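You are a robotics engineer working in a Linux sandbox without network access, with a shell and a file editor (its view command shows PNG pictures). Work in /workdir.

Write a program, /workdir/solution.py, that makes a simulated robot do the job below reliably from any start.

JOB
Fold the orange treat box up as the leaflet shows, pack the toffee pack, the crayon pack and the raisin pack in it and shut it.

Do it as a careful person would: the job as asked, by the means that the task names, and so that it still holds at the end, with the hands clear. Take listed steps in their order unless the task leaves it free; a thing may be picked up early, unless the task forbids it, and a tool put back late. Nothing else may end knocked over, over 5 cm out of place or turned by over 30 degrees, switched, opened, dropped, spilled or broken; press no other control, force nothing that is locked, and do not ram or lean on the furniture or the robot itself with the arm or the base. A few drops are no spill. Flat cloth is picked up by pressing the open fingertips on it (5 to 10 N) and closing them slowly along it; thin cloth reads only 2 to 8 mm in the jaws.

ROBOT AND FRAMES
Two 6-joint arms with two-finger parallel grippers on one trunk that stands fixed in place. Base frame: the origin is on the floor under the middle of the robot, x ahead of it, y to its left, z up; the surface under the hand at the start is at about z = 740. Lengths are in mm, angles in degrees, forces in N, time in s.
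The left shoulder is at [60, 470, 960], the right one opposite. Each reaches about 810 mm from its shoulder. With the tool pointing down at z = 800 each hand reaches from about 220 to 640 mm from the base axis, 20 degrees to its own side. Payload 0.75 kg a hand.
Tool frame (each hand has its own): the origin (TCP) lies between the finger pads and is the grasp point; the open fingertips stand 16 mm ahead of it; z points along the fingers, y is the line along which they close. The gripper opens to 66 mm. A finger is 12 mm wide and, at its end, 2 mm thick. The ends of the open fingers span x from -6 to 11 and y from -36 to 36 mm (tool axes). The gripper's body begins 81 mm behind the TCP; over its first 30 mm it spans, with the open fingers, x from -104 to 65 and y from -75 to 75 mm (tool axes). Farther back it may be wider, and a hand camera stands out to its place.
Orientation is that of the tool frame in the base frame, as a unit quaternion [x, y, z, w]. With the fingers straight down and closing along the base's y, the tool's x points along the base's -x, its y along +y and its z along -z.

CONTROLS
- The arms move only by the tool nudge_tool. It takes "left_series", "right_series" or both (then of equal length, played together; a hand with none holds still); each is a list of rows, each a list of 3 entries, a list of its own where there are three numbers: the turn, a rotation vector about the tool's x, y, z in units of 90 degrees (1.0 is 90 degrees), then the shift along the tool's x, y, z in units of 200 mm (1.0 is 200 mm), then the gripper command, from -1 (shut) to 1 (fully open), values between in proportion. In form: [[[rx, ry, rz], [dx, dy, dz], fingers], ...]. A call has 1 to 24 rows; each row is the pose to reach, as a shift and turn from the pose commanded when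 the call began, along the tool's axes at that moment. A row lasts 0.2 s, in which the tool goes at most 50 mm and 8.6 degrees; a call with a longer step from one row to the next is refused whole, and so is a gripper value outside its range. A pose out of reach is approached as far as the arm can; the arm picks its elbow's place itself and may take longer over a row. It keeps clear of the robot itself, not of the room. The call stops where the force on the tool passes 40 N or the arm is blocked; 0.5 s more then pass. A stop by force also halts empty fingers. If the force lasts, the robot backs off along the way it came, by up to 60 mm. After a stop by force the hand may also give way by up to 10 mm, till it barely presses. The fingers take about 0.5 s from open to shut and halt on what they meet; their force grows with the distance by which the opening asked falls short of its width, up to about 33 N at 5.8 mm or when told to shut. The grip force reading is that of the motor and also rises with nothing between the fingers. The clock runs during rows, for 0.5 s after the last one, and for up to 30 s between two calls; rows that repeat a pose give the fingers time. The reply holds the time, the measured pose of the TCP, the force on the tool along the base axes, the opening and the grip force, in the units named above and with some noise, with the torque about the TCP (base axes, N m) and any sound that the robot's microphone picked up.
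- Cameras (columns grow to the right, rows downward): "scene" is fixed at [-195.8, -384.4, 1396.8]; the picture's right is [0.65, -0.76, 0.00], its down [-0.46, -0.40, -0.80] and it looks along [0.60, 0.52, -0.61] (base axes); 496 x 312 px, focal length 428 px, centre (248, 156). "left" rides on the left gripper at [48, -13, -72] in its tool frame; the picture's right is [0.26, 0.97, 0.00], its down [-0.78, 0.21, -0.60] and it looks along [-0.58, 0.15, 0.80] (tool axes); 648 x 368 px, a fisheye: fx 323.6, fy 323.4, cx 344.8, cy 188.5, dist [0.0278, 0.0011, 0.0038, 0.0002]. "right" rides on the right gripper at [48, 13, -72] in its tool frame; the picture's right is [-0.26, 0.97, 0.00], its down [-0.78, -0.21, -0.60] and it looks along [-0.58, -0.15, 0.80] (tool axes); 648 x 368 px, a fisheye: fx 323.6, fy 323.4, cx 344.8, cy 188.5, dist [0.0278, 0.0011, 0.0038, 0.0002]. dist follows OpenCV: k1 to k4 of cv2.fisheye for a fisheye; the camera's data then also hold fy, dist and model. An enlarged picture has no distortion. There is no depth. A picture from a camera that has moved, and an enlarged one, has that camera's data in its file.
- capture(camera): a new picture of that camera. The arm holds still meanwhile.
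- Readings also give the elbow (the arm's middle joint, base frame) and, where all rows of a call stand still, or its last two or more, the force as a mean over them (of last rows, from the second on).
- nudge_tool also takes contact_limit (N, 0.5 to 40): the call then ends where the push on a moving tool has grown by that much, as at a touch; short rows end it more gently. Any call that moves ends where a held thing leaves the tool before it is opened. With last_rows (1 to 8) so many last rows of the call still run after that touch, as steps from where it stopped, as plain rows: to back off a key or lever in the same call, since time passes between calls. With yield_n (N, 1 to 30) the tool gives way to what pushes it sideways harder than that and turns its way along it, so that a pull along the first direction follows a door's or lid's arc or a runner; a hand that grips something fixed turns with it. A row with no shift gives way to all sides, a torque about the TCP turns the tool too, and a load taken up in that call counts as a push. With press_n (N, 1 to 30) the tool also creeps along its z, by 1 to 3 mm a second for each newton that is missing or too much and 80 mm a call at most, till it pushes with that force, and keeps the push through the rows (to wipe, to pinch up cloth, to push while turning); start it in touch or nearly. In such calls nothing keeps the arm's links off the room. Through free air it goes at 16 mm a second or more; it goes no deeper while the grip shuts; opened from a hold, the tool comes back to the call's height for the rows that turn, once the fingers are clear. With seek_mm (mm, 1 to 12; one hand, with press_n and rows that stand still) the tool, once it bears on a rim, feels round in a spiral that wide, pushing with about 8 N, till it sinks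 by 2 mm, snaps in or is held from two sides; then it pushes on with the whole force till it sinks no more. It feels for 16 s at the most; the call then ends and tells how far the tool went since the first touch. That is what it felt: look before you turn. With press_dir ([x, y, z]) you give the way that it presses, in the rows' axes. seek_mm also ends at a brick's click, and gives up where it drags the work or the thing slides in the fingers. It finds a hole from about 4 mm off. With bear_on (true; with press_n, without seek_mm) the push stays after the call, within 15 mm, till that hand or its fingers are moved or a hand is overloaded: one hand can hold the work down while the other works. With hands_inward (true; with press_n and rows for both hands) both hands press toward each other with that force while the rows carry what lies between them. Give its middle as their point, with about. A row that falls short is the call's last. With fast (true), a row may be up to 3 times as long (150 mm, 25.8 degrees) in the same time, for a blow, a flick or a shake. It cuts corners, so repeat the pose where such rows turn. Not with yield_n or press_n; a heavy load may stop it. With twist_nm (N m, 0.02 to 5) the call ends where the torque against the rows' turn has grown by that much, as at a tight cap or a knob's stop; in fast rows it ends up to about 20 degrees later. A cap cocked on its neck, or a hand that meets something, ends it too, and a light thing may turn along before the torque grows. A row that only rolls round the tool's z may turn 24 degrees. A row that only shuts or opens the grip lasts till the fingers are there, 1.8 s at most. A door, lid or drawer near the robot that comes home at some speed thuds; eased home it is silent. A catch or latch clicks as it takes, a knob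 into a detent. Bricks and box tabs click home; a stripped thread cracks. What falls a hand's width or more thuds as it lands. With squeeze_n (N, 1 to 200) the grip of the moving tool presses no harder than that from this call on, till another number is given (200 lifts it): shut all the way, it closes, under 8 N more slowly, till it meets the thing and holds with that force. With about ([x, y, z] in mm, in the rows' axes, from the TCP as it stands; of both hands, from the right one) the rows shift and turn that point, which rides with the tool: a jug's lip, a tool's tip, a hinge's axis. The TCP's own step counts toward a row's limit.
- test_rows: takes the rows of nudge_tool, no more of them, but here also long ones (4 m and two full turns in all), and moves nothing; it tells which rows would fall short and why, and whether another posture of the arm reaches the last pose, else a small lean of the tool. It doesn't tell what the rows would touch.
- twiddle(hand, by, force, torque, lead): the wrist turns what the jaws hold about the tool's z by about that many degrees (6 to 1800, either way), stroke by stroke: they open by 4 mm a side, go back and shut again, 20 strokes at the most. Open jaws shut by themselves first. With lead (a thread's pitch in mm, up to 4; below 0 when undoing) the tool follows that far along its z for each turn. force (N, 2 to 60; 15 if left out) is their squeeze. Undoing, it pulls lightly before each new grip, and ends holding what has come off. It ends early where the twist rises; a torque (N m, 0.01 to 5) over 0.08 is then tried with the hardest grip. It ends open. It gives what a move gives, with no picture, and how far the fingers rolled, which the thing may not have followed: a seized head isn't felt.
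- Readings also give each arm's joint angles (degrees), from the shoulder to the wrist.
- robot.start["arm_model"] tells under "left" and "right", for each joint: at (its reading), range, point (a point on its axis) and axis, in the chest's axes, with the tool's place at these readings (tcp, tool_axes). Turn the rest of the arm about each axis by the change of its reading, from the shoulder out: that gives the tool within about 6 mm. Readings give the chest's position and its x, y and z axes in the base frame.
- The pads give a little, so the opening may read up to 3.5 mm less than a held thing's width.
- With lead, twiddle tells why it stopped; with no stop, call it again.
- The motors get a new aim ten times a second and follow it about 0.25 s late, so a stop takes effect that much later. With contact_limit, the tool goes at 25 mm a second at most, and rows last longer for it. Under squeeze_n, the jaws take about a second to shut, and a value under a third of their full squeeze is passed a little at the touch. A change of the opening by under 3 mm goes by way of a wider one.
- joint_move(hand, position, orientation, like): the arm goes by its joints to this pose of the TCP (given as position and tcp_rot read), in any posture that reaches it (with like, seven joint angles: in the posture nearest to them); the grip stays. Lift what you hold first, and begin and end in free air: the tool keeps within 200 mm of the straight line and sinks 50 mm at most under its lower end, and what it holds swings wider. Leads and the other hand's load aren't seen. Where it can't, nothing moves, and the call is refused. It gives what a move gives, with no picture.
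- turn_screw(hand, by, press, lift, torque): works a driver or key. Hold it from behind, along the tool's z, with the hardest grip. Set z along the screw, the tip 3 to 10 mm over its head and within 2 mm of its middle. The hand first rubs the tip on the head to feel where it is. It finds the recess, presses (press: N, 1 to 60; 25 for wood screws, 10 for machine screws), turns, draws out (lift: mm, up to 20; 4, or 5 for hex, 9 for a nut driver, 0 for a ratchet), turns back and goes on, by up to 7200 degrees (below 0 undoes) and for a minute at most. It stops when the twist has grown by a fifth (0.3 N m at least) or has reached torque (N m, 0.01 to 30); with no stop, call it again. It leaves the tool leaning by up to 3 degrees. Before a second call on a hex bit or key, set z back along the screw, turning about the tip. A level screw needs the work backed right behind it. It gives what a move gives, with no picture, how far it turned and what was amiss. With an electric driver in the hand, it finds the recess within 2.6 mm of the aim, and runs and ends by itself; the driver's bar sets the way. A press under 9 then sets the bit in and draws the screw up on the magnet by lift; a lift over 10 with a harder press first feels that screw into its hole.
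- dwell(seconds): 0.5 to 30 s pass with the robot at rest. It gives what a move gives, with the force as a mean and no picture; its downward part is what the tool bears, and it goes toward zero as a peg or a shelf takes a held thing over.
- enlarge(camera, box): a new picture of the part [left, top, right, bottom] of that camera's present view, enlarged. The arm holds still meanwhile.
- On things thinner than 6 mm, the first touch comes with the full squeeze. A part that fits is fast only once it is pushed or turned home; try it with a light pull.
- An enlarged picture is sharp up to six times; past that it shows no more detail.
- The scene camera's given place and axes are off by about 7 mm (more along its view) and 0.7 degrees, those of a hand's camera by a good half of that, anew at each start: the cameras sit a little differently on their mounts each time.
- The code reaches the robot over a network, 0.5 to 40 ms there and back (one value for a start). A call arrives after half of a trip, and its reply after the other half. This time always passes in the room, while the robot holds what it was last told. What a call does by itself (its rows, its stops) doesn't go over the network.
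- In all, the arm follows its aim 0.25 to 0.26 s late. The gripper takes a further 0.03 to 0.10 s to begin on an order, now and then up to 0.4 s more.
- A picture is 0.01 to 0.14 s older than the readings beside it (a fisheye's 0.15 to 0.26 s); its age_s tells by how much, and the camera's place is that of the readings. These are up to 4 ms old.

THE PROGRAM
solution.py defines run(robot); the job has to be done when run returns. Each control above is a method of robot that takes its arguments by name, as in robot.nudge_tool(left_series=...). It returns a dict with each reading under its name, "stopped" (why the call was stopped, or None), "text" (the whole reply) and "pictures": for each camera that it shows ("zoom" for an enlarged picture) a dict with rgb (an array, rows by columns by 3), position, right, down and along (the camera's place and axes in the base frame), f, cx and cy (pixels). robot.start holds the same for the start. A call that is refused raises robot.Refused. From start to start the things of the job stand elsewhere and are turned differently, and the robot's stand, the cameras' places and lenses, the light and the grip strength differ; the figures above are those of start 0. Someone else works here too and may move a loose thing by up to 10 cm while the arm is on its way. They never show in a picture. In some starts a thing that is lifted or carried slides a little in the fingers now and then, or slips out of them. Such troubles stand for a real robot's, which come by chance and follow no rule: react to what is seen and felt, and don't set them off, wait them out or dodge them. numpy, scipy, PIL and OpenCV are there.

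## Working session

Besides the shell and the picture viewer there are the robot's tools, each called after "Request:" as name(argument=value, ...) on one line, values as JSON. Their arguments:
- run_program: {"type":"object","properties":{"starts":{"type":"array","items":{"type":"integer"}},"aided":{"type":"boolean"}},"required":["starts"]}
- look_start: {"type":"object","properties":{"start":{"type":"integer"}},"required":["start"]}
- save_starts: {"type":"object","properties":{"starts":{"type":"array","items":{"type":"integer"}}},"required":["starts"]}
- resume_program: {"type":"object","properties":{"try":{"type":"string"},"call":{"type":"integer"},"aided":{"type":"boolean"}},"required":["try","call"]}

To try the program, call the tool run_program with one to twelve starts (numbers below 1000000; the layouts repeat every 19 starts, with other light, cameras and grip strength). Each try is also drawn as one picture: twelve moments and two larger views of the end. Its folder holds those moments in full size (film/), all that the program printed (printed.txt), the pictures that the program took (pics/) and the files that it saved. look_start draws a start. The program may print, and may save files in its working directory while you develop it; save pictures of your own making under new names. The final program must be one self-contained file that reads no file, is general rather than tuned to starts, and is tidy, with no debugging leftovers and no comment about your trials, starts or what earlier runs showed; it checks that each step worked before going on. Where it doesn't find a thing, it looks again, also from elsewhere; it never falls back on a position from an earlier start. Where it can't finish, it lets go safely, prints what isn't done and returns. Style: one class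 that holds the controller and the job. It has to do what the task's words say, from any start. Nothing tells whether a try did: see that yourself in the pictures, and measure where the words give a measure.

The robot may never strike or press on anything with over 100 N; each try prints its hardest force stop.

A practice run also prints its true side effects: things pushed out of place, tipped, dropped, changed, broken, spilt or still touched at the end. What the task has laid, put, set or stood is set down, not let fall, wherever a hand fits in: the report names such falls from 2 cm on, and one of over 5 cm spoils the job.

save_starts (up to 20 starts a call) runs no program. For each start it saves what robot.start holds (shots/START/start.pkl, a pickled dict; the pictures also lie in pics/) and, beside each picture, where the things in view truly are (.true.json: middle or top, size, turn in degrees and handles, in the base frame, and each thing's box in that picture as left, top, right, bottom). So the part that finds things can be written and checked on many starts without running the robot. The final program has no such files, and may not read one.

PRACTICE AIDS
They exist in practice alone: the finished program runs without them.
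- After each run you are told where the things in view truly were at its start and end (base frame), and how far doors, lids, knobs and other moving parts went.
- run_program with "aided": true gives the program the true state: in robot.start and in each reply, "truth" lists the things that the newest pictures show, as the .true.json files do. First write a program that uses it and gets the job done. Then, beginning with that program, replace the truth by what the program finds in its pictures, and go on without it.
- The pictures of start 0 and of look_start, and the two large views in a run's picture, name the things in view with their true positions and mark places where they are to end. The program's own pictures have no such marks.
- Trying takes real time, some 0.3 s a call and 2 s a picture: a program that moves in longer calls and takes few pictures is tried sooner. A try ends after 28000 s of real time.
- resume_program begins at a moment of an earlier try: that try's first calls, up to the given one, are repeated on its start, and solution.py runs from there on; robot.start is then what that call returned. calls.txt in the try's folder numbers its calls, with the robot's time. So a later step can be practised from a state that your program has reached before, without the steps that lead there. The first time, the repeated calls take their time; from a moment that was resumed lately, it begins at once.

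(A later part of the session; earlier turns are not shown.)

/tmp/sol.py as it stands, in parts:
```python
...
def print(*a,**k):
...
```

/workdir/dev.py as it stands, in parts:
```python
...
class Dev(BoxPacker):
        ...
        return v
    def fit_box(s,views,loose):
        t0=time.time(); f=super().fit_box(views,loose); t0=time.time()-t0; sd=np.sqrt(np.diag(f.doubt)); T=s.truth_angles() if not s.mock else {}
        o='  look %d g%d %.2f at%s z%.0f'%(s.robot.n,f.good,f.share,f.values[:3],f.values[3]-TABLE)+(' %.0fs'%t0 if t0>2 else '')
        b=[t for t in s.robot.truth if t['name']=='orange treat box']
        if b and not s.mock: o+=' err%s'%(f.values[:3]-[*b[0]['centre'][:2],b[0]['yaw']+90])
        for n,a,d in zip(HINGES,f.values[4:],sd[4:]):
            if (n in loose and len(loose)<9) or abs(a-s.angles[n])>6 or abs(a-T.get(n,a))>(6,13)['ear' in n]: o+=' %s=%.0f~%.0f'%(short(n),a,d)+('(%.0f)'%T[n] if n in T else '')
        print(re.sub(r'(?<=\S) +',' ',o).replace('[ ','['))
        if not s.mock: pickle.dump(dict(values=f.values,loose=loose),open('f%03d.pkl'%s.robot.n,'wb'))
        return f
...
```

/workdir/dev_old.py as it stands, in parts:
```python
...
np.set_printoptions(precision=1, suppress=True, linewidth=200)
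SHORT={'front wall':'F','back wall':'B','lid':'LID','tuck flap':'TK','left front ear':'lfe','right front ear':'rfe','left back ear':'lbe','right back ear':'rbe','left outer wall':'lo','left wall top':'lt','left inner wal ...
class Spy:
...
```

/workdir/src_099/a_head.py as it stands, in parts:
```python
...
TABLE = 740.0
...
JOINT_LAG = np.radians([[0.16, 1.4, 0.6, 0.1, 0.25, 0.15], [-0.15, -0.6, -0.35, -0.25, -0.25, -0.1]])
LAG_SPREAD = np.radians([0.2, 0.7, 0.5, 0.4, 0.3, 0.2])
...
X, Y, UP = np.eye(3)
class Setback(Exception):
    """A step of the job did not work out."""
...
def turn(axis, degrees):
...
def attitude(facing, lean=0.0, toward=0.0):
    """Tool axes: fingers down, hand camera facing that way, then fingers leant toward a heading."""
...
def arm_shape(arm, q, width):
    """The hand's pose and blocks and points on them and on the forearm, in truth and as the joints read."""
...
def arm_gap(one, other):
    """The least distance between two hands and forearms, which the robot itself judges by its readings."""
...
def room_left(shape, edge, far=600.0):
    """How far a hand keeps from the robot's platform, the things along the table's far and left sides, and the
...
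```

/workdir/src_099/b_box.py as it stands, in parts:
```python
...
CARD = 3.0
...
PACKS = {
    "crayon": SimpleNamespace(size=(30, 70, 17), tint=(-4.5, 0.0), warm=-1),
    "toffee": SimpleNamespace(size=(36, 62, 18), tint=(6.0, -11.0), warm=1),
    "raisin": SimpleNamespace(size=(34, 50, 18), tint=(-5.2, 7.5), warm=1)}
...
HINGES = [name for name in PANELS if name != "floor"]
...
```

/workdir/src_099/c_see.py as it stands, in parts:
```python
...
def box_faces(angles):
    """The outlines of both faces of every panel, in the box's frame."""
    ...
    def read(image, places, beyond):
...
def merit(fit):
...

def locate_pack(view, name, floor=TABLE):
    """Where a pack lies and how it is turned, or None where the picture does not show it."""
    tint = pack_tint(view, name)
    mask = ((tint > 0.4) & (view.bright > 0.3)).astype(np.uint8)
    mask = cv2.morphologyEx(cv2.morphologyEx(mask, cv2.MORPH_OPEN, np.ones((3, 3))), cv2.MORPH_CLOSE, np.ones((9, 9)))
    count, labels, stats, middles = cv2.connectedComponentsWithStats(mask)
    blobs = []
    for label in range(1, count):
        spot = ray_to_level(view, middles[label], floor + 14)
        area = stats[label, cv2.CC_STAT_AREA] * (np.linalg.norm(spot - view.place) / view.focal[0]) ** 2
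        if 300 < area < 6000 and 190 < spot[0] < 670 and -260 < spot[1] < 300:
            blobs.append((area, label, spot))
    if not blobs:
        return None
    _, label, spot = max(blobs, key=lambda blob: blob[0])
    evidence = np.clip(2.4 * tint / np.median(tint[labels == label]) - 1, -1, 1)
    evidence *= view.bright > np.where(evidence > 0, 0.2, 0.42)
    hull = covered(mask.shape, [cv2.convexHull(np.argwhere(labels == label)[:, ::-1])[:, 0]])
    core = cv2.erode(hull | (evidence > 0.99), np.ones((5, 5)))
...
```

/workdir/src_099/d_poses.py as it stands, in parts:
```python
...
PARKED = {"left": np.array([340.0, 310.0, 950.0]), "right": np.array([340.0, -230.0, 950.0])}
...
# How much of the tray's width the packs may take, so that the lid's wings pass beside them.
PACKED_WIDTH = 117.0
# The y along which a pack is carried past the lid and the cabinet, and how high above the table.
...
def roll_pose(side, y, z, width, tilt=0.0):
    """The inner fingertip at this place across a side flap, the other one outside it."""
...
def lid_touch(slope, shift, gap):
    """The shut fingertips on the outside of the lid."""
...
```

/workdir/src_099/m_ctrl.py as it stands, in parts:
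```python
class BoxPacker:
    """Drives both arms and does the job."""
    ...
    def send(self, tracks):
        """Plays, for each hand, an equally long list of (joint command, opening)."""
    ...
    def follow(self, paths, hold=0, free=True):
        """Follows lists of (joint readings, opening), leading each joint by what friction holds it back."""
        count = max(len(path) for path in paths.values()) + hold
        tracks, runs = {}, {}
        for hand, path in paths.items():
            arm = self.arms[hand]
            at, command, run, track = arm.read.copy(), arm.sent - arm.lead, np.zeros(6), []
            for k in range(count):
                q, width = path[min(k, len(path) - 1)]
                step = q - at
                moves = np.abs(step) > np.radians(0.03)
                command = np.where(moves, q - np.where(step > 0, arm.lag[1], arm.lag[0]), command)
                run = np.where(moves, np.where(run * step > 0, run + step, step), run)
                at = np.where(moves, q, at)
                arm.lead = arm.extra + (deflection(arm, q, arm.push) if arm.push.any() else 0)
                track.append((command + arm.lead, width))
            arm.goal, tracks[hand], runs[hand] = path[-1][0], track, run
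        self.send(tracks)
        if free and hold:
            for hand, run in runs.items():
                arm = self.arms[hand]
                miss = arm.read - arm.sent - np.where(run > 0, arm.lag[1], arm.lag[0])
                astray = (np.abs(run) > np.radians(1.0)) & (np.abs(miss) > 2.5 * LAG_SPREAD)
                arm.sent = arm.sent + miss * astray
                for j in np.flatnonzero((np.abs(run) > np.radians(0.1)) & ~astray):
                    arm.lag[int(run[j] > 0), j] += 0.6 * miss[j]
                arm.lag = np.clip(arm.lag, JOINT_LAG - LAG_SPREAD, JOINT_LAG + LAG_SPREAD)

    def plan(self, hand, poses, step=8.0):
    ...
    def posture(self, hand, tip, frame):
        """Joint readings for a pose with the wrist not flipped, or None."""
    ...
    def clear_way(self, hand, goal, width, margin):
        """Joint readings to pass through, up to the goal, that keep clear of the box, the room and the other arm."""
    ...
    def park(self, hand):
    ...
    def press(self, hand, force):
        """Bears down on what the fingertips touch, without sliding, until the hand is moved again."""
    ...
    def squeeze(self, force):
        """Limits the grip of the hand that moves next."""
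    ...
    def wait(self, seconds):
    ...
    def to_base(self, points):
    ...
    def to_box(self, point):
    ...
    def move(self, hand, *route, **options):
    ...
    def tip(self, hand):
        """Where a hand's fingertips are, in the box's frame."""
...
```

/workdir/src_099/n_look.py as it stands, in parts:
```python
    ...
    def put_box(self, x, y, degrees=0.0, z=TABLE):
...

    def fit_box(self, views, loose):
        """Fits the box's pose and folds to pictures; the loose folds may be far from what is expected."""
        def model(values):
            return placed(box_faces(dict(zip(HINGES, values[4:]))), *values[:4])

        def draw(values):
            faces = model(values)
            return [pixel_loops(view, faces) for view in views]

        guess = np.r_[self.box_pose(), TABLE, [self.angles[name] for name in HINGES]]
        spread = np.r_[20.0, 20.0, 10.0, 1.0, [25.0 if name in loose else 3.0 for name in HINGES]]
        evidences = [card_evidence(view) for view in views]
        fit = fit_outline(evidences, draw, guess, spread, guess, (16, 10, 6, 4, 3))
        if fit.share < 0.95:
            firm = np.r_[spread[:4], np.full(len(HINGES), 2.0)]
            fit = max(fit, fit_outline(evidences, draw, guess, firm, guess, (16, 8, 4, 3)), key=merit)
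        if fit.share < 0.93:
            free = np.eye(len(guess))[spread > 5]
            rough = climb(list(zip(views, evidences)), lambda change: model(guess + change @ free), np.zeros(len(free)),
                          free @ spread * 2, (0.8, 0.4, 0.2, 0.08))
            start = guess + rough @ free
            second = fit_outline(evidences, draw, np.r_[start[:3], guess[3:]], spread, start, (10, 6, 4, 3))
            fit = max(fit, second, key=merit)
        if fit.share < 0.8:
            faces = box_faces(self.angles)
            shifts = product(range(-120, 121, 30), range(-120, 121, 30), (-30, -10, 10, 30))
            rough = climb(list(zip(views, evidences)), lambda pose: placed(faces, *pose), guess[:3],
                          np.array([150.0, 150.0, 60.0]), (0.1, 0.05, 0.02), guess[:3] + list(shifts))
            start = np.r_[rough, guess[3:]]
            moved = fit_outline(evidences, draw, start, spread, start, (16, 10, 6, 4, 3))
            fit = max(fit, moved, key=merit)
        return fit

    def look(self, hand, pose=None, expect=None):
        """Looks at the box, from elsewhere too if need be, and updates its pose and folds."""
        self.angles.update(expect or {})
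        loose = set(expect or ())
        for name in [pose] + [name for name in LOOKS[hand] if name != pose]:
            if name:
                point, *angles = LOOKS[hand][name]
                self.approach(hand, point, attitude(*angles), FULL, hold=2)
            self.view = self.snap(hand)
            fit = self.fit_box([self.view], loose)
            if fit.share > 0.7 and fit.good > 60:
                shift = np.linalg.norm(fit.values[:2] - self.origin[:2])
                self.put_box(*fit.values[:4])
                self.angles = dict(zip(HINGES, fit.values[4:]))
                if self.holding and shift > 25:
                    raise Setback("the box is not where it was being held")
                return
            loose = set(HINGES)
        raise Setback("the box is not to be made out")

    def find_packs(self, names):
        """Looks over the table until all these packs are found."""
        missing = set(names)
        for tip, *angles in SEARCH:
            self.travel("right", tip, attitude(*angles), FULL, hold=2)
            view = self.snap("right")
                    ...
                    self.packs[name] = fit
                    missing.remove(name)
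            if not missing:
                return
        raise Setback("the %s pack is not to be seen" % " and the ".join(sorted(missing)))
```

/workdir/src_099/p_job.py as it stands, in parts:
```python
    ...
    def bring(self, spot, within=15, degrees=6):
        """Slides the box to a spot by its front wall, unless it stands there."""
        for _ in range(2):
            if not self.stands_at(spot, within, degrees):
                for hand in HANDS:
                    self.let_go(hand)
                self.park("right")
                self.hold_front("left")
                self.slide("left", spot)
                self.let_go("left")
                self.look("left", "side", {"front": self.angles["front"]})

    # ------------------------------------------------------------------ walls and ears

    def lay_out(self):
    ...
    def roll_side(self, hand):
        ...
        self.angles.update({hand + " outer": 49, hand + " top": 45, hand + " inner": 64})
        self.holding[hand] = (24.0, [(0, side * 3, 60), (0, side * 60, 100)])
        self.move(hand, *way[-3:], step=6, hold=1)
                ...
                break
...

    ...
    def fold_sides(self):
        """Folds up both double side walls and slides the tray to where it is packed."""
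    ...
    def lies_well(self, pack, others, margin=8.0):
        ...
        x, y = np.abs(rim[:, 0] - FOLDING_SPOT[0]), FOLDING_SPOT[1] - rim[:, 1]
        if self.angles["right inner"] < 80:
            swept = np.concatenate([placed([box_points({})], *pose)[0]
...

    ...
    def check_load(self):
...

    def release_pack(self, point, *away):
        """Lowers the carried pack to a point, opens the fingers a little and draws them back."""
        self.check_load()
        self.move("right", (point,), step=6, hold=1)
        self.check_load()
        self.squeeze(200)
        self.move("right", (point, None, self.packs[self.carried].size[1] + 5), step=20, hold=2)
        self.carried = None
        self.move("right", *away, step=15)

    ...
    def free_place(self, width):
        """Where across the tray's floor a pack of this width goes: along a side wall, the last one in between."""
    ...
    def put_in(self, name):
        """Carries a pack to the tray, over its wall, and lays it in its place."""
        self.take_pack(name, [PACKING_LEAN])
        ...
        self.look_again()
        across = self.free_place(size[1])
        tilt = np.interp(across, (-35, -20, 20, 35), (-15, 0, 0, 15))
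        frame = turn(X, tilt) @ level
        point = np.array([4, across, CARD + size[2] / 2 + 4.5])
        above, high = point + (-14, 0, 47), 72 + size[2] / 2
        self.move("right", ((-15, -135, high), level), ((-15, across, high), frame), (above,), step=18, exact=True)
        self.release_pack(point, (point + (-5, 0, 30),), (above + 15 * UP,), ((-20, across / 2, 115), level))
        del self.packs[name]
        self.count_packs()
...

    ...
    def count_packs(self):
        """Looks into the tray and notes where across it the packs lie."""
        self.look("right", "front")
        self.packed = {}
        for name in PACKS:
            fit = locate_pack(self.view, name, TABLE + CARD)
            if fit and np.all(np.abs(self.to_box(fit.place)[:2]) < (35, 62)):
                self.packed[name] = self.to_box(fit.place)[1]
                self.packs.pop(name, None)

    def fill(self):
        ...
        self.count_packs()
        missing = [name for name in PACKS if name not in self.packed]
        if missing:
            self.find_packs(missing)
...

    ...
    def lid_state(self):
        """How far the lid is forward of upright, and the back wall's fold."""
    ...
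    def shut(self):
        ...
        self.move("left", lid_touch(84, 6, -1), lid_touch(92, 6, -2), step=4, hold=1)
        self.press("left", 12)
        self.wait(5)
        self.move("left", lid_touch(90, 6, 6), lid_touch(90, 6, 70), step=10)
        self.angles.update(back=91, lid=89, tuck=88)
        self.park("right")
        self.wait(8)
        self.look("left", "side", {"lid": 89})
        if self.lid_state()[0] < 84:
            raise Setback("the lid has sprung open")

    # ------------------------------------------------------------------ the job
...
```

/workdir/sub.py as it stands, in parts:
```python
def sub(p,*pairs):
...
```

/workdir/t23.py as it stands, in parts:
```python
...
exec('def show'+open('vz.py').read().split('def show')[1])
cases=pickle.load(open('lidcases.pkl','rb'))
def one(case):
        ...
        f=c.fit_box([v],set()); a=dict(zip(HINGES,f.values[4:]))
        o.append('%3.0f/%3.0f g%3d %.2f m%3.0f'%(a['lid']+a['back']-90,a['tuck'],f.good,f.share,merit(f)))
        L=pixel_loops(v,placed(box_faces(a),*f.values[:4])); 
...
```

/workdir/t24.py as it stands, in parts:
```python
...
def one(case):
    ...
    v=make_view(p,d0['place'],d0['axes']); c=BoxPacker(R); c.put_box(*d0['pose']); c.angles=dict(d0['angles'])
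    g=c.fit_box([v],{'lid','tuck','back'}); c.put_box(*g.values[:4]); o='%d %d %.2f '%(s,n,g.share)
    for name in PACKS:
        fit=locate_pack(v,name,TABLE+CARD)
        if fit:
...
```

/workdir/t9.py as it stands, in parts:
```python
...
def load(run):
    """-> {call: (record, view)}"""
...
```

```bash
cd /workdir && grep -n -E 'JOINT_LAG|LAG_SPREAD|SOFT_JOINTS' src/a_head.py; cat > t25.py <<'E'
exec(open('t9.py').read().split("if __name__")[0])
np.set_printoptions(precision=1,suppress=True,linewidth=200)
for s in (114,115,119,120,123,124,125,127,128,129,131,132):
    for mark,h in (('fold_wings','right'),('shut','left')):
        d=pickle.load(open('runs/092_start%d/%s.pkl'%(s,mark),'rb')); a=d['arms'][h]
        print(s,h[0],((a.lag-JOINT_LAG)/LAG_SPREAD).ravel(),end=' ')
    print()
E
python3 t25.py; grep -E ' R\[' runs/092_start115/log.txt | grep -E 'travel' | sed -E 's/^([0-9]+) .* R\[[^]]*\] e\[([^]]*)\].*/\1:\2/' | tr '\n' ';' | cut -c1-1500; echo; grep -E ' L\[' runs/092_start127/log.txt | grep -E 'travel' | sed -E 's/^([0-9]+) .* L\[[^]]*\] e\[([^]]*)\].*/\1:\2/' | tail -22 | tr '\n' ';'; grep '!' runs/092_start127/out.txt | cut -c1-150 | tail -8; grep '!' runs/092_start115/out.txt | cut -c1-150 | tail -12
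```

```text
25:JOINT_LAG = np.radians([[0.16, 1.4, 0.6, 0.1, 0.25, 0.15], [-0.15, -0.6, -0.35, -0.25, -0.25, -0.1]])
26:LAG_SPREAD = np.radians([0.2, 0.7, 0.5, 0.4, 0.3, 0.2])
28:SOFT_JOINTS = np.array([1.0, 0.0, 0.0, 1.0, 1.0, 1.0])
85:        offset=np.zeros(6), mount=np.zeros(6), lag=JOINT_LAG.copy(),
114 r [ 0.6  1.   1.  -0.5 -1.  -1.  -1.   1.   0.7 -0.2 -1.  -1. ] 114 l [ 1.   0.8 -1.  -0.6 -0.8  0.2  1.   0.8 -0.6 -0.2  0.2  0.6] 
115 r [-0.3 -0.8 -0.1 -0.2  1.   0.2 -0.5 -1.   1.  -0.8  1.  -0.8] 115 l [-0.5  0.4  0.   0.9  0.4  1.  -0.7  0.1  0.7  1.   0.5  0.3] 
119 r [-1.   0.5 -1.   0.7 -0.2 -0.5 -0.6  0.7 -0.1  1.   0.4 -1. ] 119 l [-1.  -0.4 -1.   0.9  0.1  0.7 -1.  -0.  -1.   0.8  1.   0.4] 
120 r [-0.3  1.   0.5 -0.7 -0.8 -0.4 -1.   1.   0.9 -0.7 -0.5 -0.3] 120 l [ 0.1 -0.7 -0.1  0.9 -1.  -1.  -0.5 -0.1  0.7  1.  -0.7 -1. ] 
123 r [ 1.   0.8  0.4 -0.3  1.   0.5  1.   0.5  0.4 -0.4  0.6 -0.2] 123 l [ 1.   0.5 -1.  -0.8  0.  -0.6  0.5  0.3 -1.  -0.8  0.7  1. ] 
124 r [ 1.   0.4 -0.7 -1.  -1.  -1.  -1.  -0.2 -0.9 -1.  -1.   0.6] 124 l [ 1.   0.3  0.4  0.8  0.   1.  -0.2  0.8 -0.9 -1.  -0.2 -1. ] 
125 r [-1.   0.2 -0.5  0.6  1.   1.  -1.  -0.6 -0.7  0.1  1.   1. ] 125 l [ 0.6 -0.8  1.  -0.9  0.2 -1.  -0.  -0.  -1.  -1.  -0.3 -1. ] 
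127 r [ 1.   1.   0.2 -0.7 -0.2  1.   0.2 -0.   0.2 -1.   1.  -1. ] 127 l [ 1.   0.2 -0.5  1.   1.   1.   0.6  0.4  0.3  1.   0.5  1. ] 
128 r [ 0.6  1.  -0.7 -0.4  0.8 -0.1 -0.3  0.9 -0.2 -0.4  0.6 -1. ] 128 l [-0.6 -1.   1.   0.7  0.1 -1.  -1.  -1.   1.   1.  -0.8 -0.8] 
129 r [-0.2  1.   1.   1.  -1.  -0.2 -0.4  0.6  1.   1.  -1.  -0.1] 129 l [-0.4  0.2 -0.3  0.9  0.4 -1.  -0.7  0.1 -0.6  1.  -1.  -1. ] 
131 r [ 0.   1.   0.2 -0.4 -0.6 -0.1 -0.7  0.7  0.8 -0.6  0.1 -1. ] 131 l [-1.   0.2 -0.8 -0.9 -0.3 -0.  -0.9  0.3 -0.3  0.2 -1.   1. ] 
132 r [ 1.   1.  -1.   0.3 -1.  -0.4 -0.7  1.  -1.  -0.5 -1.  -0.4] 132 l [-0.4 -0.1  0.1  0.  -0.2  0.6 -0.4 -0.3 -0.1 -0.1 -0.4  0.6] 
1:-0.2 1.9 1.8;21:0.1 -0.1 0.6;23:0.8 -0.5 -7.5;25:-1. -3.6 0.7;27:-0.7 -0.5 -0.3;29:-0. 2.7 -0.6;31:-2.5 -4.1 -1.5;33:-1.7 -2.3 -0.8;36:-0.4 0.7 -2.2;38:-0.3 -7.4 -1.9;40:4.2 -4.6 10.9;55:2.6 -2.4 9.4;78:5. -3.7 8.3;173:-0.2 -0.6 7.8;180:2.2 -3. 8.6;182:4.1 -3.2 10.2;192:3.7 2. 7. ;201:0.1 -1.3 9. ;203:-0.6 -0.4 10.7;207:-2.1 -0. 7.5;214:-0.3 -0.5 10.6;216:0. 2.4 8.1;228:-1.5 -0.5 7.1;230:-1. -0.3 6.5;234:1. -1. 5.3;263:0.4 -0.7 3.8;308:-3.1 0.9 7.6;310:-1.5 0.1 3.9;312:2.3 -0.5 9. ;314:2.8 -1.9 9.5;331:-3.5 -1.5 0.8;333:3.8 -3.9 7.5;335:6.9 -3. 8.7;352:-1.2 -1.1 0. ;354:0.8 -1.7 6.1;356:0.3 1. 9.5;373:-0.5 0.3 1.6;375:2.6 1.7 9.2;389:-0.2 -0.9 5.1;391:1.1 1.8 3.3;405:0.3 0.8 3. ;407:1.4 2.3 2.9;417:1.9 0.2 4. ;466:1.5 -0.1 4.5;519:1.7 -1.1 -2.6;

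296:-0.6 0.3 1.7;311:0. 3.6 -0.6;317:2.4 3.1 -0.2;319:4. 6.6 -2.6;388:2.9 6.2 -2.2;391:-1.6 -2.2 0.3;426:-0.1 1.6 -1.6;428:-1.4 1.5 0.1;435:0.4 -0.7 -1.1;437:0.7 3.8 -1.6;451:-0.2 -2.5 0.8;453:-2.1 -3.7 -2. ;456:-2.1 -1.6 -5.1;473:-0.1 -1.6 6.4;482:-1.6 1.1 1.4;484:-0.9 -3.7 1.2;528:-3.1 -3.8 12. ;530:-1.8 0.4 1.8;531:2.4 0.5 -1.9;540:-0. 0.5 -2. ;580:0.5 1.3 1.1;582:-0.2 1.7 3. ;   ! 262 heard: click
   ! 305 heard: click
   ! 504 stopped in row 2 (right hand): the held thing left the tool; the commanded pose is now the measured one
   ! 520 stopped in row 3 (right hand): the held thing left the tool; the commanded pose is now the measured one
   ! 253 heard: click
   ! 293 heard: click
   ! 501 stopped in row 2 (right hand): the held thing left the tool; the commanded pose is now the measured one
   ! 502 stopped in row 1 (right hand): the held thing left the tool; the commanded pose is now the measured one
   ! 503 stopped in row 1 (right hand): the held thing left the tool; the commanded pose is now the measured one
```

```bash
cd /workdir && cat ev | head -20; for s in 1000 1003 1008; do echo == $s; n=$(grep -n -i -E 'stop|force' runs/099_start$s/calls.txt | head -3 | cut -c1-160); echo "$n"; done; sed -n '200,204p' runs/099_start1000/calls.txt | cut -c1-300
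```

```text
#!/bin/bash
# ev RUN CALL [before] [after]: compact log around a call
R=/workdir/runs/$1; awk -v c=$2 -v a=${3:-4} -v b=${4:-2} '$1>=c-a && $1<=c+b' $R/log.txt | grep -v settle | sed -E 's/^([0-9]+) t[0-9]+ ([a-z_]+):([0-9]+)[<a-z_]*/\1 \2/; s/\.[0-9]([] ])/\1/g; s/\.([] ])/\1/g; s/ t0 / /; s/ [lr][fb]e=(7[0-9]|8[0-9]|90)//g; s/ \]/]/g; s/-0([] ])/0\1/g' | cut -c1-${W:-170}
== 1000

== 1003

== 1008

200 377.2 s nudge_tool
201 382.5 s nudge_tool
202 384.3 s nudge_tool
203 386.8 s nudge_tool
204 388.5 s nudge_tool
```

```bash
cd /workdir && for s in 1000 1003 1008; do echo $s $(ls runs/099_start$s/pics/*.png | xargs -n1 basename | sed 's/.png//; s/_left/L/; s/_right/R/' | awk '$0+0>170 && $0+0<400' | tr '\n' ' '); done; echo 120 $(ls runs/092_start120/pics/*.png | xargs -n1 basename | sed 's/.png//; s/_left/L/; s/_right/R/' | awk '$0+0>150 && $0+0<330' | tr '\n' ' '); awk '$1>=190 && $1<=305 {sub(/:[0-9]+/,"",$3); printf "%s:%s ", $1, $3}' runs/092_start120/log.txt | sed 's/settle<[a-z_]*/s/g; s/<fold_side//g' | cut -c1-2200; ls runs/099_start1000/film; grep -h -E 'passed its limit' runs/09[12]_*/out.txt | grep '!' | cut -c1-60 | head -20
```

```text
1000 184L 208L 227L 255L 269R 292R 309R 324R 352L 370L 382L 396L
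1003 181L 205L 219R 242R 261L 273R 290R 305R 334L 352L 364L 378L
1008 178L 203L 217R 240R 257R 272R 301L 320L 332L 347L 371L 374R 376R 378R 389L 398R
120 154L 177L 198L 226L 240R 263R 280R 295R
190:let_go<fold_ears 191:travel<park 194:travel<hold_flap 195:hold_flap<fold_ears 196:s 197:s 198:s 199:hold_flap<fold_ears 201:travel<look 203:travel<fold_ear 204:fold_ear<fold_ears 205:s 206:s 207:s 208:fold_ear<fold_ears 210:fold_ear<fold_ears 211:fold_ear<fold_ears 212:fold_ear<fold_ears 213:travel<fold_ear 214:fold_ear<fold_ears 215:s 216:s 217:s 218:fold_ear<fold_ears 219:fold_ear<fold_ears 220:fold_ear<fold_ears 221:fold_ear<fold_ears 222:travel<look 224:travel<push_up_back 225:push_up_back 226:push_up_back 227:push_up_back 228:travel<park 229:let_go 230:travel<hold_front 231:hold_front 232:s 233:s 234:s 235:hold_front 236:grip<hold_front 237:hold_front 238:travel<look 240:travel<raise_side 241:raise_side 242:s 243:s 244:s 245:raise_side 246:raise_side 247:raise_side 248:raise_side 249:raise_side 250:raise_side 251:raise_side 252:travel<look 254:travel<push_up_back 255:push_up_back 256:push_up_back 257:push_up_back 258:travel<roll_side 259:roll_side 260:s 261:s 262:s 263:roll_side 264:roll_side 265:roll_side 266:roll_side 267:roll_side 269:loosen<roll_side 271:loosen<let_go 272:let_go<roll_side 274:loosen<let_go 275:let_go 276:travel<park 277:travel<hold_front 278:hold_front 279:s 280:s 281:s 282:hold_front 283:grip<hold_front 284:hold_front 285:travel<look 287:travel<raise_side 288:raise_side 289:s 290:s 291:s 292:raise_side 293:raise_side 294:raise_side 295:raise_side 296:raise_side 297:raise_side 298:raise_side 299:travel<look 301:travel<roll_side 302:roll_side 303:s 304:s 305:s 
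00_0s.png
01_46s.png
02_87s.png
03_127s.png
04_181s.png
05_253s.png
06_365s.png
07_514s.png
08_706s.png
09_824s.png
10_965s.png
11_1077s.png
   ! 120 stopped in row 6 (left hand): the force on the tool
   ! 154 stopped in row 12 (right hand): the force on the to
   ! 173 stopped in row 2 (left hand): the force on the tool
```

```bash
cd /workdir && cat > t26.py <<'E'
exec(open('t9.py').read().split("if __name__")[0])
np.set_printoptions(precision=0,suppress=True,linewidth=200)
d=pickle.load(open('runs/092_start120/fold_sides.pkl','rb'))
for pose in ((362,112,0),(375,120,-7),(350,100,7),(378,112,0),(362,128,0),(362,96,0)):
    c=BoxPacker(R); c.arms=pickle.loads(pickle.dumps(d['arms'])); c.angles=dict(d['angles']); c.edge=d['edge']; c.put_box(*pose)
    c.angles.update({'right outer':89,'right top':84,'right inner':96,'back':88})
    L,Rr=c.arms['left'],c.arms['right']
    fr=turn(Y,-2)@attitude(90,42,-90); L.goal=c.posture('left',c.to_base((-75,130,104)),c.axes@fr); L.width=26
    p,f,w=roll_pose(-1,75,5,10); q=c.posture('right',c.to_base(p+(0,-60,110)),c.axes@f); Rr.goal=q
    goal=c.posture('right',PARKED['right'],attitude(0))
    way=c.clear_way('right',goal,66,0); print(pose,np.degrees(q),[np.degrees(x) for x in way])
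    at=q
    for s in way:
        print('   ',[ (int(arm_gap(arm_shape(Rr,x,66),arm_shape(L,L.goal,26))),int(room_left(arm_shape(Rr,x,66),c.edge))) for x in np.linspace(at,s,8)]); at=s
E
python3 t26.py; sed -n '/^def room_left/,/^def [a-z_]*(/p' src/a_head.py; python3 - <<'E'
import json
for s,n in ((1000,352),(1003,334),(1008,301)):
    print(s,[l for l in open('/workdir/runs/099_start%d/calls.txt'%s).read().split('\n') if l and n-62<int(l.split()[0])<n-36 ] if 0 else '')
    import glob
    caps=[l.split()[0] for l in open('/workdir/runs/099_start%d/calls.txt'%s) if 'capture' in l]
    pics=sorted(f.split('/')[-1] for f in glob.glob('/workdir/runs/099_start%d/pics/*.png'%s) if not f.split('/')[-1].startswith('000'))
    k=pics.index('%d_left.png'%n); a,b=int(caps[k-1]),int(caps[k]); L=[l.split() for l in open('/workdir/runs/099_start%d/calls.txt'%s) if l[0].isdigit()]
    T={int(l[0]):float(l[1]) for l in L}; print(len(caps),len(pics),' '.join('%d:%.1f'%(i-a,T[i]-T[i-1]) for i in range(a+1,b+1)))
E
```

```text
(362, 112, 0) [ 67.  34.  82. -34.  54.  85.] [array([ 41.,   5., 102.,  -1.,  71.,  43.])]
    [(196, 80), (226, 99), (258, 89), (291, 65), (323, 57), (355, 63), (384, 71), (412, 77)]
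(375, 120, -7) [ 68.  37.  76. -33.  61.  91.] [array([ 41.,   5., 102.,  -1.,  71.,  43.])]
    [(197, 78), (226, 95), (259, 97), (293, 71), (328, 60), (362, 65), (394, 70), (424, 77)]
(350, 100, 7) [ 65.  30.  88. -34.  48.  79.] [array([ 41.,   5., 102.,  -1.,  71.,  43.])]
    [(196, 84), (225, 94), (256, 79), (286, 57), (316, 54), (344, 61), (371, 71), (396, 77)]
(378, 112, 0) [ 65.  35.  80. -34.  54.  83.] [array([ 41.,   5., 102.,  -1.,  71.,  43.])]
    [(196, 97), (226, 108), (258, 89), (291, 64), (323, 51), (354, 61), (383, 69), (411, 77)]
(362, 128, 0) [ 68.  36.  78. -33.  56.  85.] [array([ 41.,   5., 102.,  -1.,  71.,  43.])]
    [(196, 80), (228, 100), (263, 94), (298, 71), (332, 55), (366, 62), (398, 70), (428, 77)]
(362, 96, 0) [ 66.  31.  87. -35.  52.  86.] [array([ 41.,   5., 102.,  -1.,  71.,  43.])]
    [(196, 81), (224, 94), (254, 77), (284, 55), (314, 59), (343, 65), (371, 72), (397, 77)]
def room_left(shape, edge, far=600.0):
    """How far a hand keeps from the robot's platform, the things along the table's far and left sides, and the
    cabinet beyond its right edge."""
    def outside(points):
        x, y, z = points.T
        corners = ((x - 160, z - 830), (440 - y, z - 885), (0.9 * (far - x) + 0.4 * (z - TABLE),),
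                   (438 - x, y - edge + 20, z - 880), (530 - x, y - edge + 45, z - 980))
        ball = np.linalg.norm(np.clip((570 - x, 295 - y, z - 776), 0, None), axis=0).min() - 37
        return min(ball, *(np.max(beyond, 0).min() for beyond in corners))
    platform = (shape.read.points[:, ::2] - (170, 840)).max(1).min()
    return min(outside(shape.points), outside(shape.forearm) - 35, platform)

1000 
59 59 1:4.2 2:1.1 3:2.5 4:1.7 5:3.0 6:1.3 7:0.9 8:1.0 9:0.9 10:3.5 11:2.4 12:2.6 13:1.7 14:2.8 15:0.9 16:1.3 17:0.9 18:1.1 19:2.5 20:1.4 21:2.0 22:1.1 23:1.3 24:2.5 25:4.2 26:3.6 27:0.0
1003 
67 67 1:4.2 2:1.1 3:2.5 4:1.8 5:2.8 6:1.3 7:0.9 8:1.0 9:0.9 10:3.5 11:2.4 12:2.1 13:1.7 14:2.6 15:0.9 16:1.3 17:1.0 18:1.1 19:2.2 20:2.1 21:2.2 22:0.9 23:1.4 24:2.5 25:4.6 26:3.8 27:0.0
1008 
54 54 1:4.2 2:1.1 3:2.5 4:1.8 5:2.9 6:1.4 7:0.9 8:0.9 9:0.9 10:3.6 11:2.3 12:2.1 13:1.7 14:2.8 15:1.1 16:1.3 17:1.0 18:1.7 19:2.1 20:2.2 21:1.1 22:0.9 23:1.3 24:2.7 25:4.6 26:3.6 27:0.0
```

```bash
cd /workdir && python3 - <<'E'
import glob,cv2,numpy as np
ims=[]
for s,ns in ((1000,('324_right','352_left','370_left')),(1003,('305_right','334_left','352_left')),(1008,('272_right','301_left','320_left'))):
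    ims.append(np.hstack([cv2.resize(cv2.imread('runs/099_start%d/pics/%s.png'%(s,n)),None,fx=.7,fy=.7,interpolation=cv2.INTER_AREA) for n in ns]))
cv2.imwrite('v/a.png',np.vstack(ims))
for s,n in ((1009,285),(1011,326),(1006,300)):
    caps=[l.split()[0] for l in open('/workdir/runs/099_start%d/calls.txt'%s) if 'capture' in l]
    pics=sorted(f.split('/')[-1] for f in glob.glob('/workdir/runs/099_start%d/pics/*.png'%s) if not f.split('/')[-1].startswith('000'))
    k=pics.index('%d_right.png'%n); a,b=int(caps[k]),int(caps[k+1]); L=[l.split() for l in open('/workdir/runs/099_start%d/calls.txt'%s) if l[0].isdigit()]
    T={int(l[0]):float(l[1]) for l in L}; print(' '.join('%d:%.1f'%(i-a,T[i]-T[i-1]) for i in range(a+1,b+1)))
E
for s in 114 120 123 128; do grep -E '(loosen:[0-9]+<(roll_side|let_go)|let_go:[0-9]+<roll_side)' runs/092_start$s/log.txt | grep ' R\[' | head -3 | cut -c1-118; done
```

```text
1:4.4 2:1.1 3:2.5 4:1.7 5:3.2 6:1.3 7:1.0 8:0.9 9:3.5 10:2.4 11:2.1 12:1.7 13:2.8 14:0.9 15:1.1 16:0.9 17:1.1 18:2.6 19:0.9 20:1.3 21:2.5 22:4.8 23:5.2 24:1.3 25:1.1 26:0.9 27:0.9 28:1.6 29:1.3 30:0.7 31:3.6 32:0.0
1:4.3 2:1.1 3:2.6 4:1.7 5:3.0 6:1.4 7:0.9 8:0.9 9:1.0 10:3.5 11:2.4 12:2.1 13:1.8 14:2.7 15:1.0 16:1.3 17:0.9 18:1.7 19:2.5 20:1.0 21:1.3 22:2.6 23:4.6 24:5.4 25:1.3 26:1.0 27:0.9 28:1.0 29:1.5 30:1.3 31:1.0 32:3.8 33:0.0
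1:4.3 2:1.2 3:2.6 4:1.7 5:2.8 6:1.4 7:0.9 8:1.0 9:0.9 10:3.6 11:2.9 12:2.1 13:1.8 14:2.7 15:1.0 16:2.2 17:0.9 18:1.7 19:2.6 20:0.9 21:1.4 22:2.5 23:4.6 24:5.4 25:1.4 26:0.9 27:0.9 28:1.0 29:1.5 30:1.4 31:0.7 32:3.7 33:0.0
283 t558 loosen:909<roll_side R[-9.9 -82. 6.5] e[0. -1.9 0. ] F[0 1 1] w22.1 box[1. 5. 2.] -1 t0 ro=89 ri=97 rfe=89 rt
285 t561 loosen:909<let_go R[-9.8 -83.7 6.3] e[0.2 -1.3 0.2] F[2 5 0] w24.1 box[1. 5. 1.] -1 t0 ro=89 ri=97 rfe=89 rt=
286 t563 let_go:1099<roll_side R[-8.2 -148.4 101.5] e[1.6 -4.8 -4.9] F[2 5 -1] w23.8 box[-5. -2. 3.] -5 t2 F=88 lfe=79
269 t532 loosen:909<roll_side R[1.9 -81.4 8.6] e[3.6 -1.4 -0.2] F[-2 -3 0] w21.7 box[-3. 3. 3.] -1 t0 ro=89 ri=98 rt=8
271 t534 loosen:909<let_go R[5.4 -81. 11.1] e[0.7 0.3 0.6] F[0 0 0] w23.8 box[-3. 3. 3.] -1 t0 ro=89 ri=98 rt=81 rbe=8
272 t536 let_go:1099<roll_side R[9.1 -144. 102.9] e[3.7 -3. -8.2] F[2 6 -1] w23.8 box[-5. 2. 7.] -2 t5 F=89 lfe=77 rt=
281 t557 loosen:909<roll_side R[-10.9 -81. 8.5] e[-2.2 -1.6 -2.5] F[1 3 0] w22.6 box[-6. 1. 2.] -2 t0 ro=89 ri=99 rfe=
283 t559 loosen:909<let_go R[-12.1 -82.7 6.7] e[-0.5 -0.5 0.2] F[2 6 1] w23.9 box[-6. 1. 1.] -2 t0 ro=89 ri=99 rfe=89 
284 t562 let_go:1099<roll_side R[-14.7 -145. 101.6] e[-2.6 -2.3 -5.1] F[2 4 -2] w23.7 box[-10. -2. 7.] -5 t6 F=90 lfe=
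248 t504 loosen:909<roll_side R[-3.5 -79. 14.7] e[-0.7 -0.2 -0.3] F[0 -1 -1] w21.9 box[1. 3. 2.] -2 t0 ro=89 ri=97 rt=
250 t506 loosen:909<let_go R[-2.5 -79.2 14.8] e[0.5 0. 0. ] F[0 1 1] w23.8 box[1. 3. 2.] -2 t0 ro=89 ri=97 rt=82 rfe=8
251 t508 let_go:1099<roll_side R[-2.1 -140.7 109.5] e[0.5 -1.5 -5.3] F[1 5 -1] w23.8 box[1. 3. 2.] -2 t0 F=85 lfe=80 r
```

View /workdir/v/a.png

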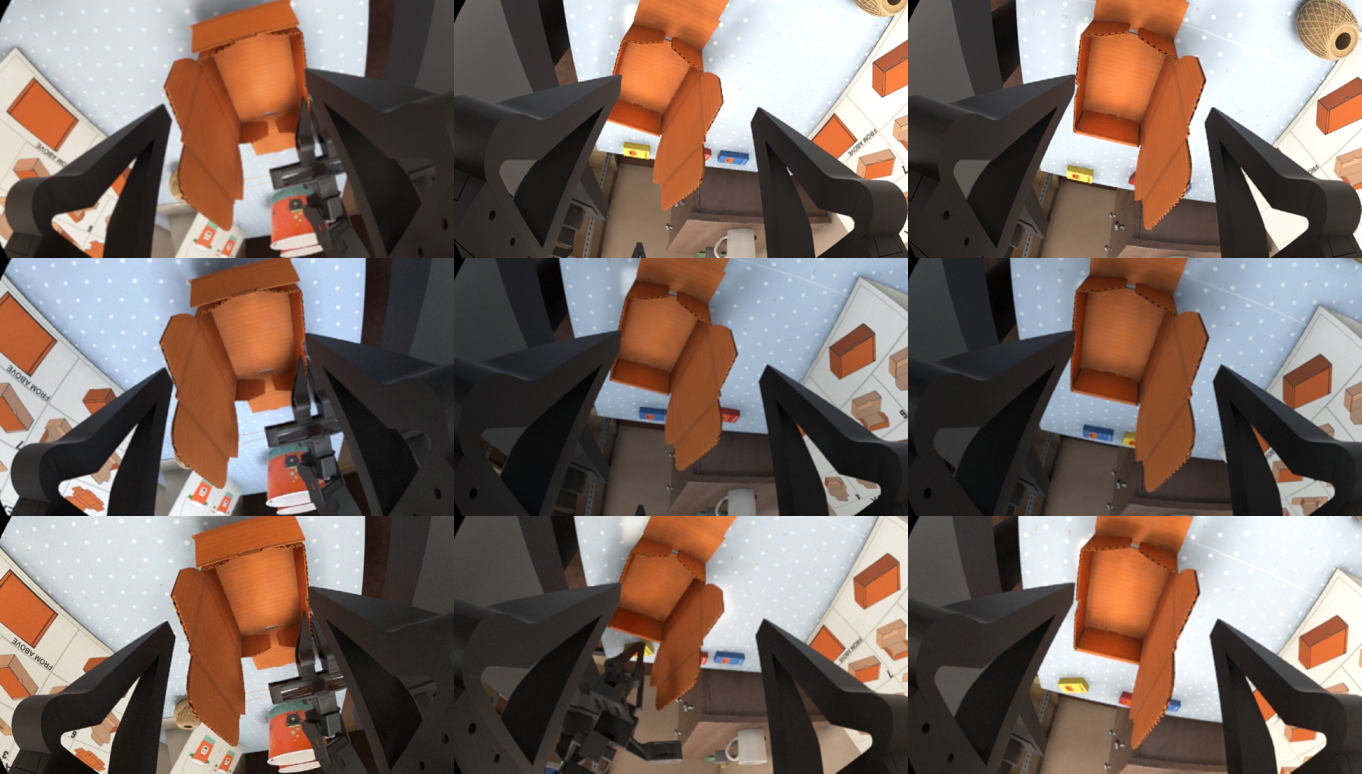

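```bash
cd /workdir && cat > e100.py <<'E'
from sub import sub
sub('src/m_ctrl.py',
("""                arm.lag = np.clip(arm.lag, JOINT_LAG - LAG_SPREAD, JOINT_LAG + LAG_SPREAD)
""","""                friction = np.clip(arm.lag, JOINT_LAG - LAG_SPREAD, JOINT_LAG + LAG_SPREAD)
                arm.sent, arm.lag = arm.sent + (arm.lag - friction).sum(0), friction
"""))
sub('src/d_poses.py',("PACKED_WIDTH = 117.0","PACKED_WIDTH = 114.0"))
sub('src/c_see.py',
('''def locate_pack(view, name, floor=TABLE):
    """Where a pack lies and how it is turned, or None where the picture does not show it."""''',
'''def locate_pack(view, name, floor=TABLE, middle=(430, 20), extent=(240, 280)):
    """Where in an area a pack lies and how it is turned, or None where the picture does not show it."""'''),
("if 300 < area < 6000 and 190 < spot[0] < 670 and -260 < spot[1] < 300:","if 300 < area < 6000 and np.all(np.abs(spot[:2] - middle) < extent):"))
sub('src/n_look.py',
("def fit_box(self, views, loose):","def fit_box(self, views, angles, loose):"),
("[self.angles[name] for name in HINGES]]","[angles[name] for name in HINGES]]"),
("            faces = box_faces(self.angles)\n","            faces = box_faces(angles)\n"),
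('''    def look(self, hand, pose=None, expect=None):
        """Looks at the box, from elsewhere too if need be, and updates its pose and folds."""''',
'''    def look(self, hand, pose=None, expect=None, instead=None):
        """Looks at the box, from elsewhere too if need be, and updates its pose and its folds, which are taken to
        have changed as expected unless another guess fits better."""'''),
("""            fit = self.fit_box([self.view], loose)
""","""            fit = self.fit_box([self.view], self.angles, loose)
            if instead:
                fit = max(fit, self.fit_box([self.view], {**self.angles, **instead}, set(instead)), key=merit)
"""))
sub('src/p_job.py',
("[(0, side * 3, 60), (0, side * 60, 100)])","[(0, -side * 2, 76), (0, side * 60, 104)])"),
('''    def release_pack(self, point, *away):
        """Lowers the carried pack to a point, opens the fingers a little and draws them back."""
        self.check_load()
        self.move("right", (point,), step=6, hold=1)
        self.check_load()
        self.squeeze(200)
        self.move("right", (point, None, self.packs[self.carried].size[1] + 5), step=20, hold=2)
''','''    def release_pack(self, point, *away, exact=False):
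        """Lowers the carried pack to a point, opens the fingers a little and draws them back."""
        self.check_load()
        self.move("right", (point,), step=6, hold=1, exact=exact)
        self.check_load()
        self.squeeze(200)
        self.send({"right": [(self.arms["right"].sent, self.packs[self.carried].size[1] + 5)] * 3})
'''),
('''        """Carries a pack to the tray, over its wall, and lays it in its place."""''',
'''        """Carries a pack to the tray, over its wall, and lays it in its place. With the last one the fingertips stay
        just above its neighbours, which they would push apart as they open."""'''),
("""        across = self.free_place(size[1])
""","""        across, last = self.free_place(size[1]), len(self.packed) == len(PACKS) - 1
"""),
("CARD + size[2] / 2 + 4.5])","25.5 if last else CARD + size[2] / 2 + 4.5])"),
("""        self.release_pack(point, (point + (-5, 0, 30),), (above + 15 * UP,), ((-20, across / 2, 115), level))
""","""        away = (point + (-5, 0, 30),), (above + 15 * UP,), ((-20, across / 2, 115), level)
        self.release_pack(point, *away, exact=last)
"""),
('''        """Looks into the tray and notes where across it the packs lie."""
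        self.look("right", "front")
        self.packed = {}
        for name in PACKS:
            fit = locate_pack(self.view, name, TABLE + CARD)
            if fit and np.all(np.abs(self.to_box(fit.place)[:2]) < (35, 62)):
                self.packed[name] = self.to_box(fit.place)[1]
                self.packs.pop(name, None)
''','''        """Looks into the tray, from elsewhere too if a pack is missing, and notes where across it the packs lie."""
        for pose in ("front", "top"):
            self.look("right", pose)
            for name in PACKS:
                area = () if name in self.packs else (self.origin[:2], (55, 80))
                fit = locate_pack(self.view, name, TABLE + CARD, *area)
                if fit and np.all(np.abs(self.to_box(fit.place)[:2]) < (45, 68)):
                    self.packed[name] = self.to_box(fit.place)[1]
                    self.packs.pop(name, None)
            if all(name in self.packed or name in self.packs for name in PACKS):
                return
'''),
("""            missing.remove(name)
        if len(self.packed) < len(PACKS):
            raise Setback("not all packs lie in the box")
""","""            missing = [name for name in PACKS if name not in self.packed]
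"""),
("""        self.press("left", 12)
        self.wait(5)
        self.move("left", lid_touch(90, 6, 6), lid_touch(90, 6, 70), step=10)
        self.angles.update(back=91, lid=89, tuck=88)
        self.park("right")
        self.wait(8)
        self.look("left", "side", {"lid": 89})
        if self.lid_state()[0] < 84:
            raise Setback("the lid has sprung open")
""","""        for _ in range(2):
            self.press("left", 12)
            self.wait(3)
        home = self.tip("left")[2] < 57.5
        self.move("left", lid_touch(90, 6, 6 if home else 18), lid_touch(90, 6, 70), step=10)
        self.angles.update(back=91, lid=89 if home else 76, tuck=88)
        self.park("right")
        self.wait(8)
        self.look("left", "side", instead={"lid": 45, "tuck": 60})
        if not home or self.lid_state()[0] < 70:
            raise Setback("the lid has sprung open" if home else "the lid does not go right down")
"""))
sub('dev.py',("def fit_box(s,views,loose):","def fit_box(s,views,angles,loose):"),("super().fit_box(views,loose)","super().fit_box(views,angles,loose)"))
E
python3 e100.py && grep -n "fit_box\|locate_pack" dev.py mock*.py ex/full2.py 2>/dev/null; cat > t27.py <<'E'
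exec(open('t9.py').read().split("if __name__")[0])
from multiprocessing import Pool
cases=pickle.load(open('lidcases.pkl','rb'))
def one(case):
    s,n,l,d,v=case
    c=BoxPacker(R); o=[]; c.put_box(*d['pose']); c.angles=dict(d['angles'])
    for A,L in ((c.angles,set()),({**c.angles,'lid':45,'tuck':60},{'lid','tuck'})):
        f=c.fit_box([v],A,L); a=dict(zip(HINGES,f.values[4:]))
        o.append('%3.0f/%3.0f g%3d %.2f m%3.0f'%(a['lid']+a['back']-90,a['tuck'],f.good,f.share,merit(f)))
    return '%d %-5s '%(s,l)+' | '.join(o)
with Pool(4) as P: print('\n'.join(P.map(one,[c for c in cases if c[2]!='stuck'])))
E
python3 t27.py
sed -i 's/g=c.fit_box(\[v\],{/g=c.fit_box([v],c.angles,{/; s/fit=locate_pack(v,name,TABLE+CARD)/fit=locate_pack(v,name,TABLE+CARD,c.origin[:2],(55,80))/' t24.py; python3 t24.py | sed -E 's/ a-?[0-9]+ e[-0-9.]+//g; s/ h1[78]//g' | awk 'NR%1==0' | paste - - | cut -c1-190
```

```text
dev.py:67:    def fit_box(s,views,angles,loose):
dev.py:68:        t0=time.time(); f=super().fit_box(views,angles,loose); t0=time.time()-t0; sd=np.sqrt(np.diag(f.doubt)); T=s.truth_angles() if not s.mock else {}
dev.py:80:_cal,_pack=calibrate_arms,locate_pack
dev.py:85:def locate_pack(view,name,floor=TABLE):
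114 shut   91/ 88 g149 0.95 m141 |  85/ 79 g165 0.94 m156
115 shut   91/ 88 g142 0.97 m137 |  82/ 71 g137 0.83 m113
120 shut   91/ 88 g149 0.94 m141 |  85/ 73 g172 0.95 m163
123 shut   90/ 88 g146 0.96 m140 |  84/ 74 g177 0.96 m169
124 shut   86/ 88 g160 0.96 m153 |  85/ 66 g177 0.97 m171
125 shut   89/ 88 g144 0.94 m136 |  85/ 72 g170 0.96 m162
127 shut   91/ 88 g145 0.96 m139 |  84/ 75 g167 0.95 m158
128 shut   91/ 88 g152 0.92 m140 |  86/ 74 g182 0.90 m164
129 shut   91/ 88 g151 0.94 m142 |  83/ 64 g120 0.73 m 87
131 shut   91/ 88 g142 0.96 m136 |  85/ 74 g166 0.97 m160
132 shut   91/ 88 g140 0.96 m134 |  85/ 75 g178 0.97 m172
1000 open   91/ 88 g114 0.59 m 67 |  43/ 60 g123 0.61 m 75
1006 shut   91/ 88 g160 0.89 m143 |  86/ 78 g216 0.89 m193
1008 shut   89/ 88 g145 0.87 m126 |  88/ 74 g187 0.91 m170
1009 shut   91/ 88 g123 0.75 m 92 |  88/ 75 g135 0.78 m105
1010 shut   90/ 88 g161 0.84 m135 |  46/ 60 g 90 0.62 m 56
1000 447 0.97 | c x14 y39 0.43 	1000 468 0.95 | c x6 y37 0.45 | t x5 y-44 0.81 
1000 490 0.98 | c x10 y57 0.67 | t x8 y-51 0.95 | r x1 y-1 0.86 	1001 405 0.81 | c x3 y43 0.58 
1001 427 0.83 | c x3 y41 0.56 | t x-1 y-42 0.80 	1001 448 0.87 | c x-5 y48 0.43 | t x-4 y-56 0.85 | r x1 y-7 0.92 
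1002 381 0.85 | c x14 y39 0.51 	1002 403 0.85 | c x15 y38 0.43 | t x7 y-43 0.83 
1002 425 0.78 | c x7 y53 0.64 | t x9 y-55 0.65 | r x3 y-2 0.76 	1003 427 0.78 | c x-2 y43 0.53 
1003 449 0.76 | c x3 y41 0.59 | t x10 y-44 0.93 	1003 471 0.77 | t x12 y-52 0.92 | r x2 y0 0.93 
1003 478 0.80 | t x11 y-53 0.88 | r x0 y-2 0.86 	1005 367 0.81 | c x9 y45 1.00 
1005 389 0.76 | c x8 y44 1.00 | t x4 y-40 0.84 	1005 409 0.74 | c x11 y58 0.53 | t x5 y-39 0.81 | r x2 y8 0.75 
1006 401 0.74 | t x6 y44 0.78 	1006 441 0.67 | c x10 y-44 0.61 | t x4 y43 0.87 
1006 463 0.77 | c x16 y-56 0.66 | t x6 y44 0.90 | r x-2 y-6 0.70 	1007 457 0.70 | c x-4 y43 0.54 
1007 479 0.99 | c x3 y48 0.68 | t x-0 y-43 0.78 	1007 500 0.72 | c x10 y65 0.79 | t x3 y-45 0.86 | r x2 y8 0.87 
1008 398 0.89 | c x6 y41 0.60 	1008 420 0.89 | c x43 y45 0.38 | t x6 y-39 0.93 
1008 442 0.85 | c x-0 y40 0.59 | t x6 y-38 0.89 | r x-1 y5 0.63 	1009 385 0.96 | c x4 y45 0.46 
1009 407 0.88 | c x-15 y46 0.63 | t x9 y-43 0.81 	1009 429 0.87 | c x1 y55 0.69 | t x11 y-53 0.65 | r x5 y0 0.80 
1010 405 0.80 | c x13 y45 0.51 	1010 427 0.82 | c x11 y45 0.61 | t x3 y-42 0.78 
1010 468 0.93 | c x6 y50 0.84 | t x4 y-44 0.86 | r x5 y1 0.89 	1011 425 0.90 | c x7 y43 0.63 
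1011 447 0.67 | c x10 y48 0.60 | t x3 y-44 0.84 	1011 469 0.89 | c x9 y58 0.81 | t x8 y-53 0.90 | r x1 y-6 0.83 
```

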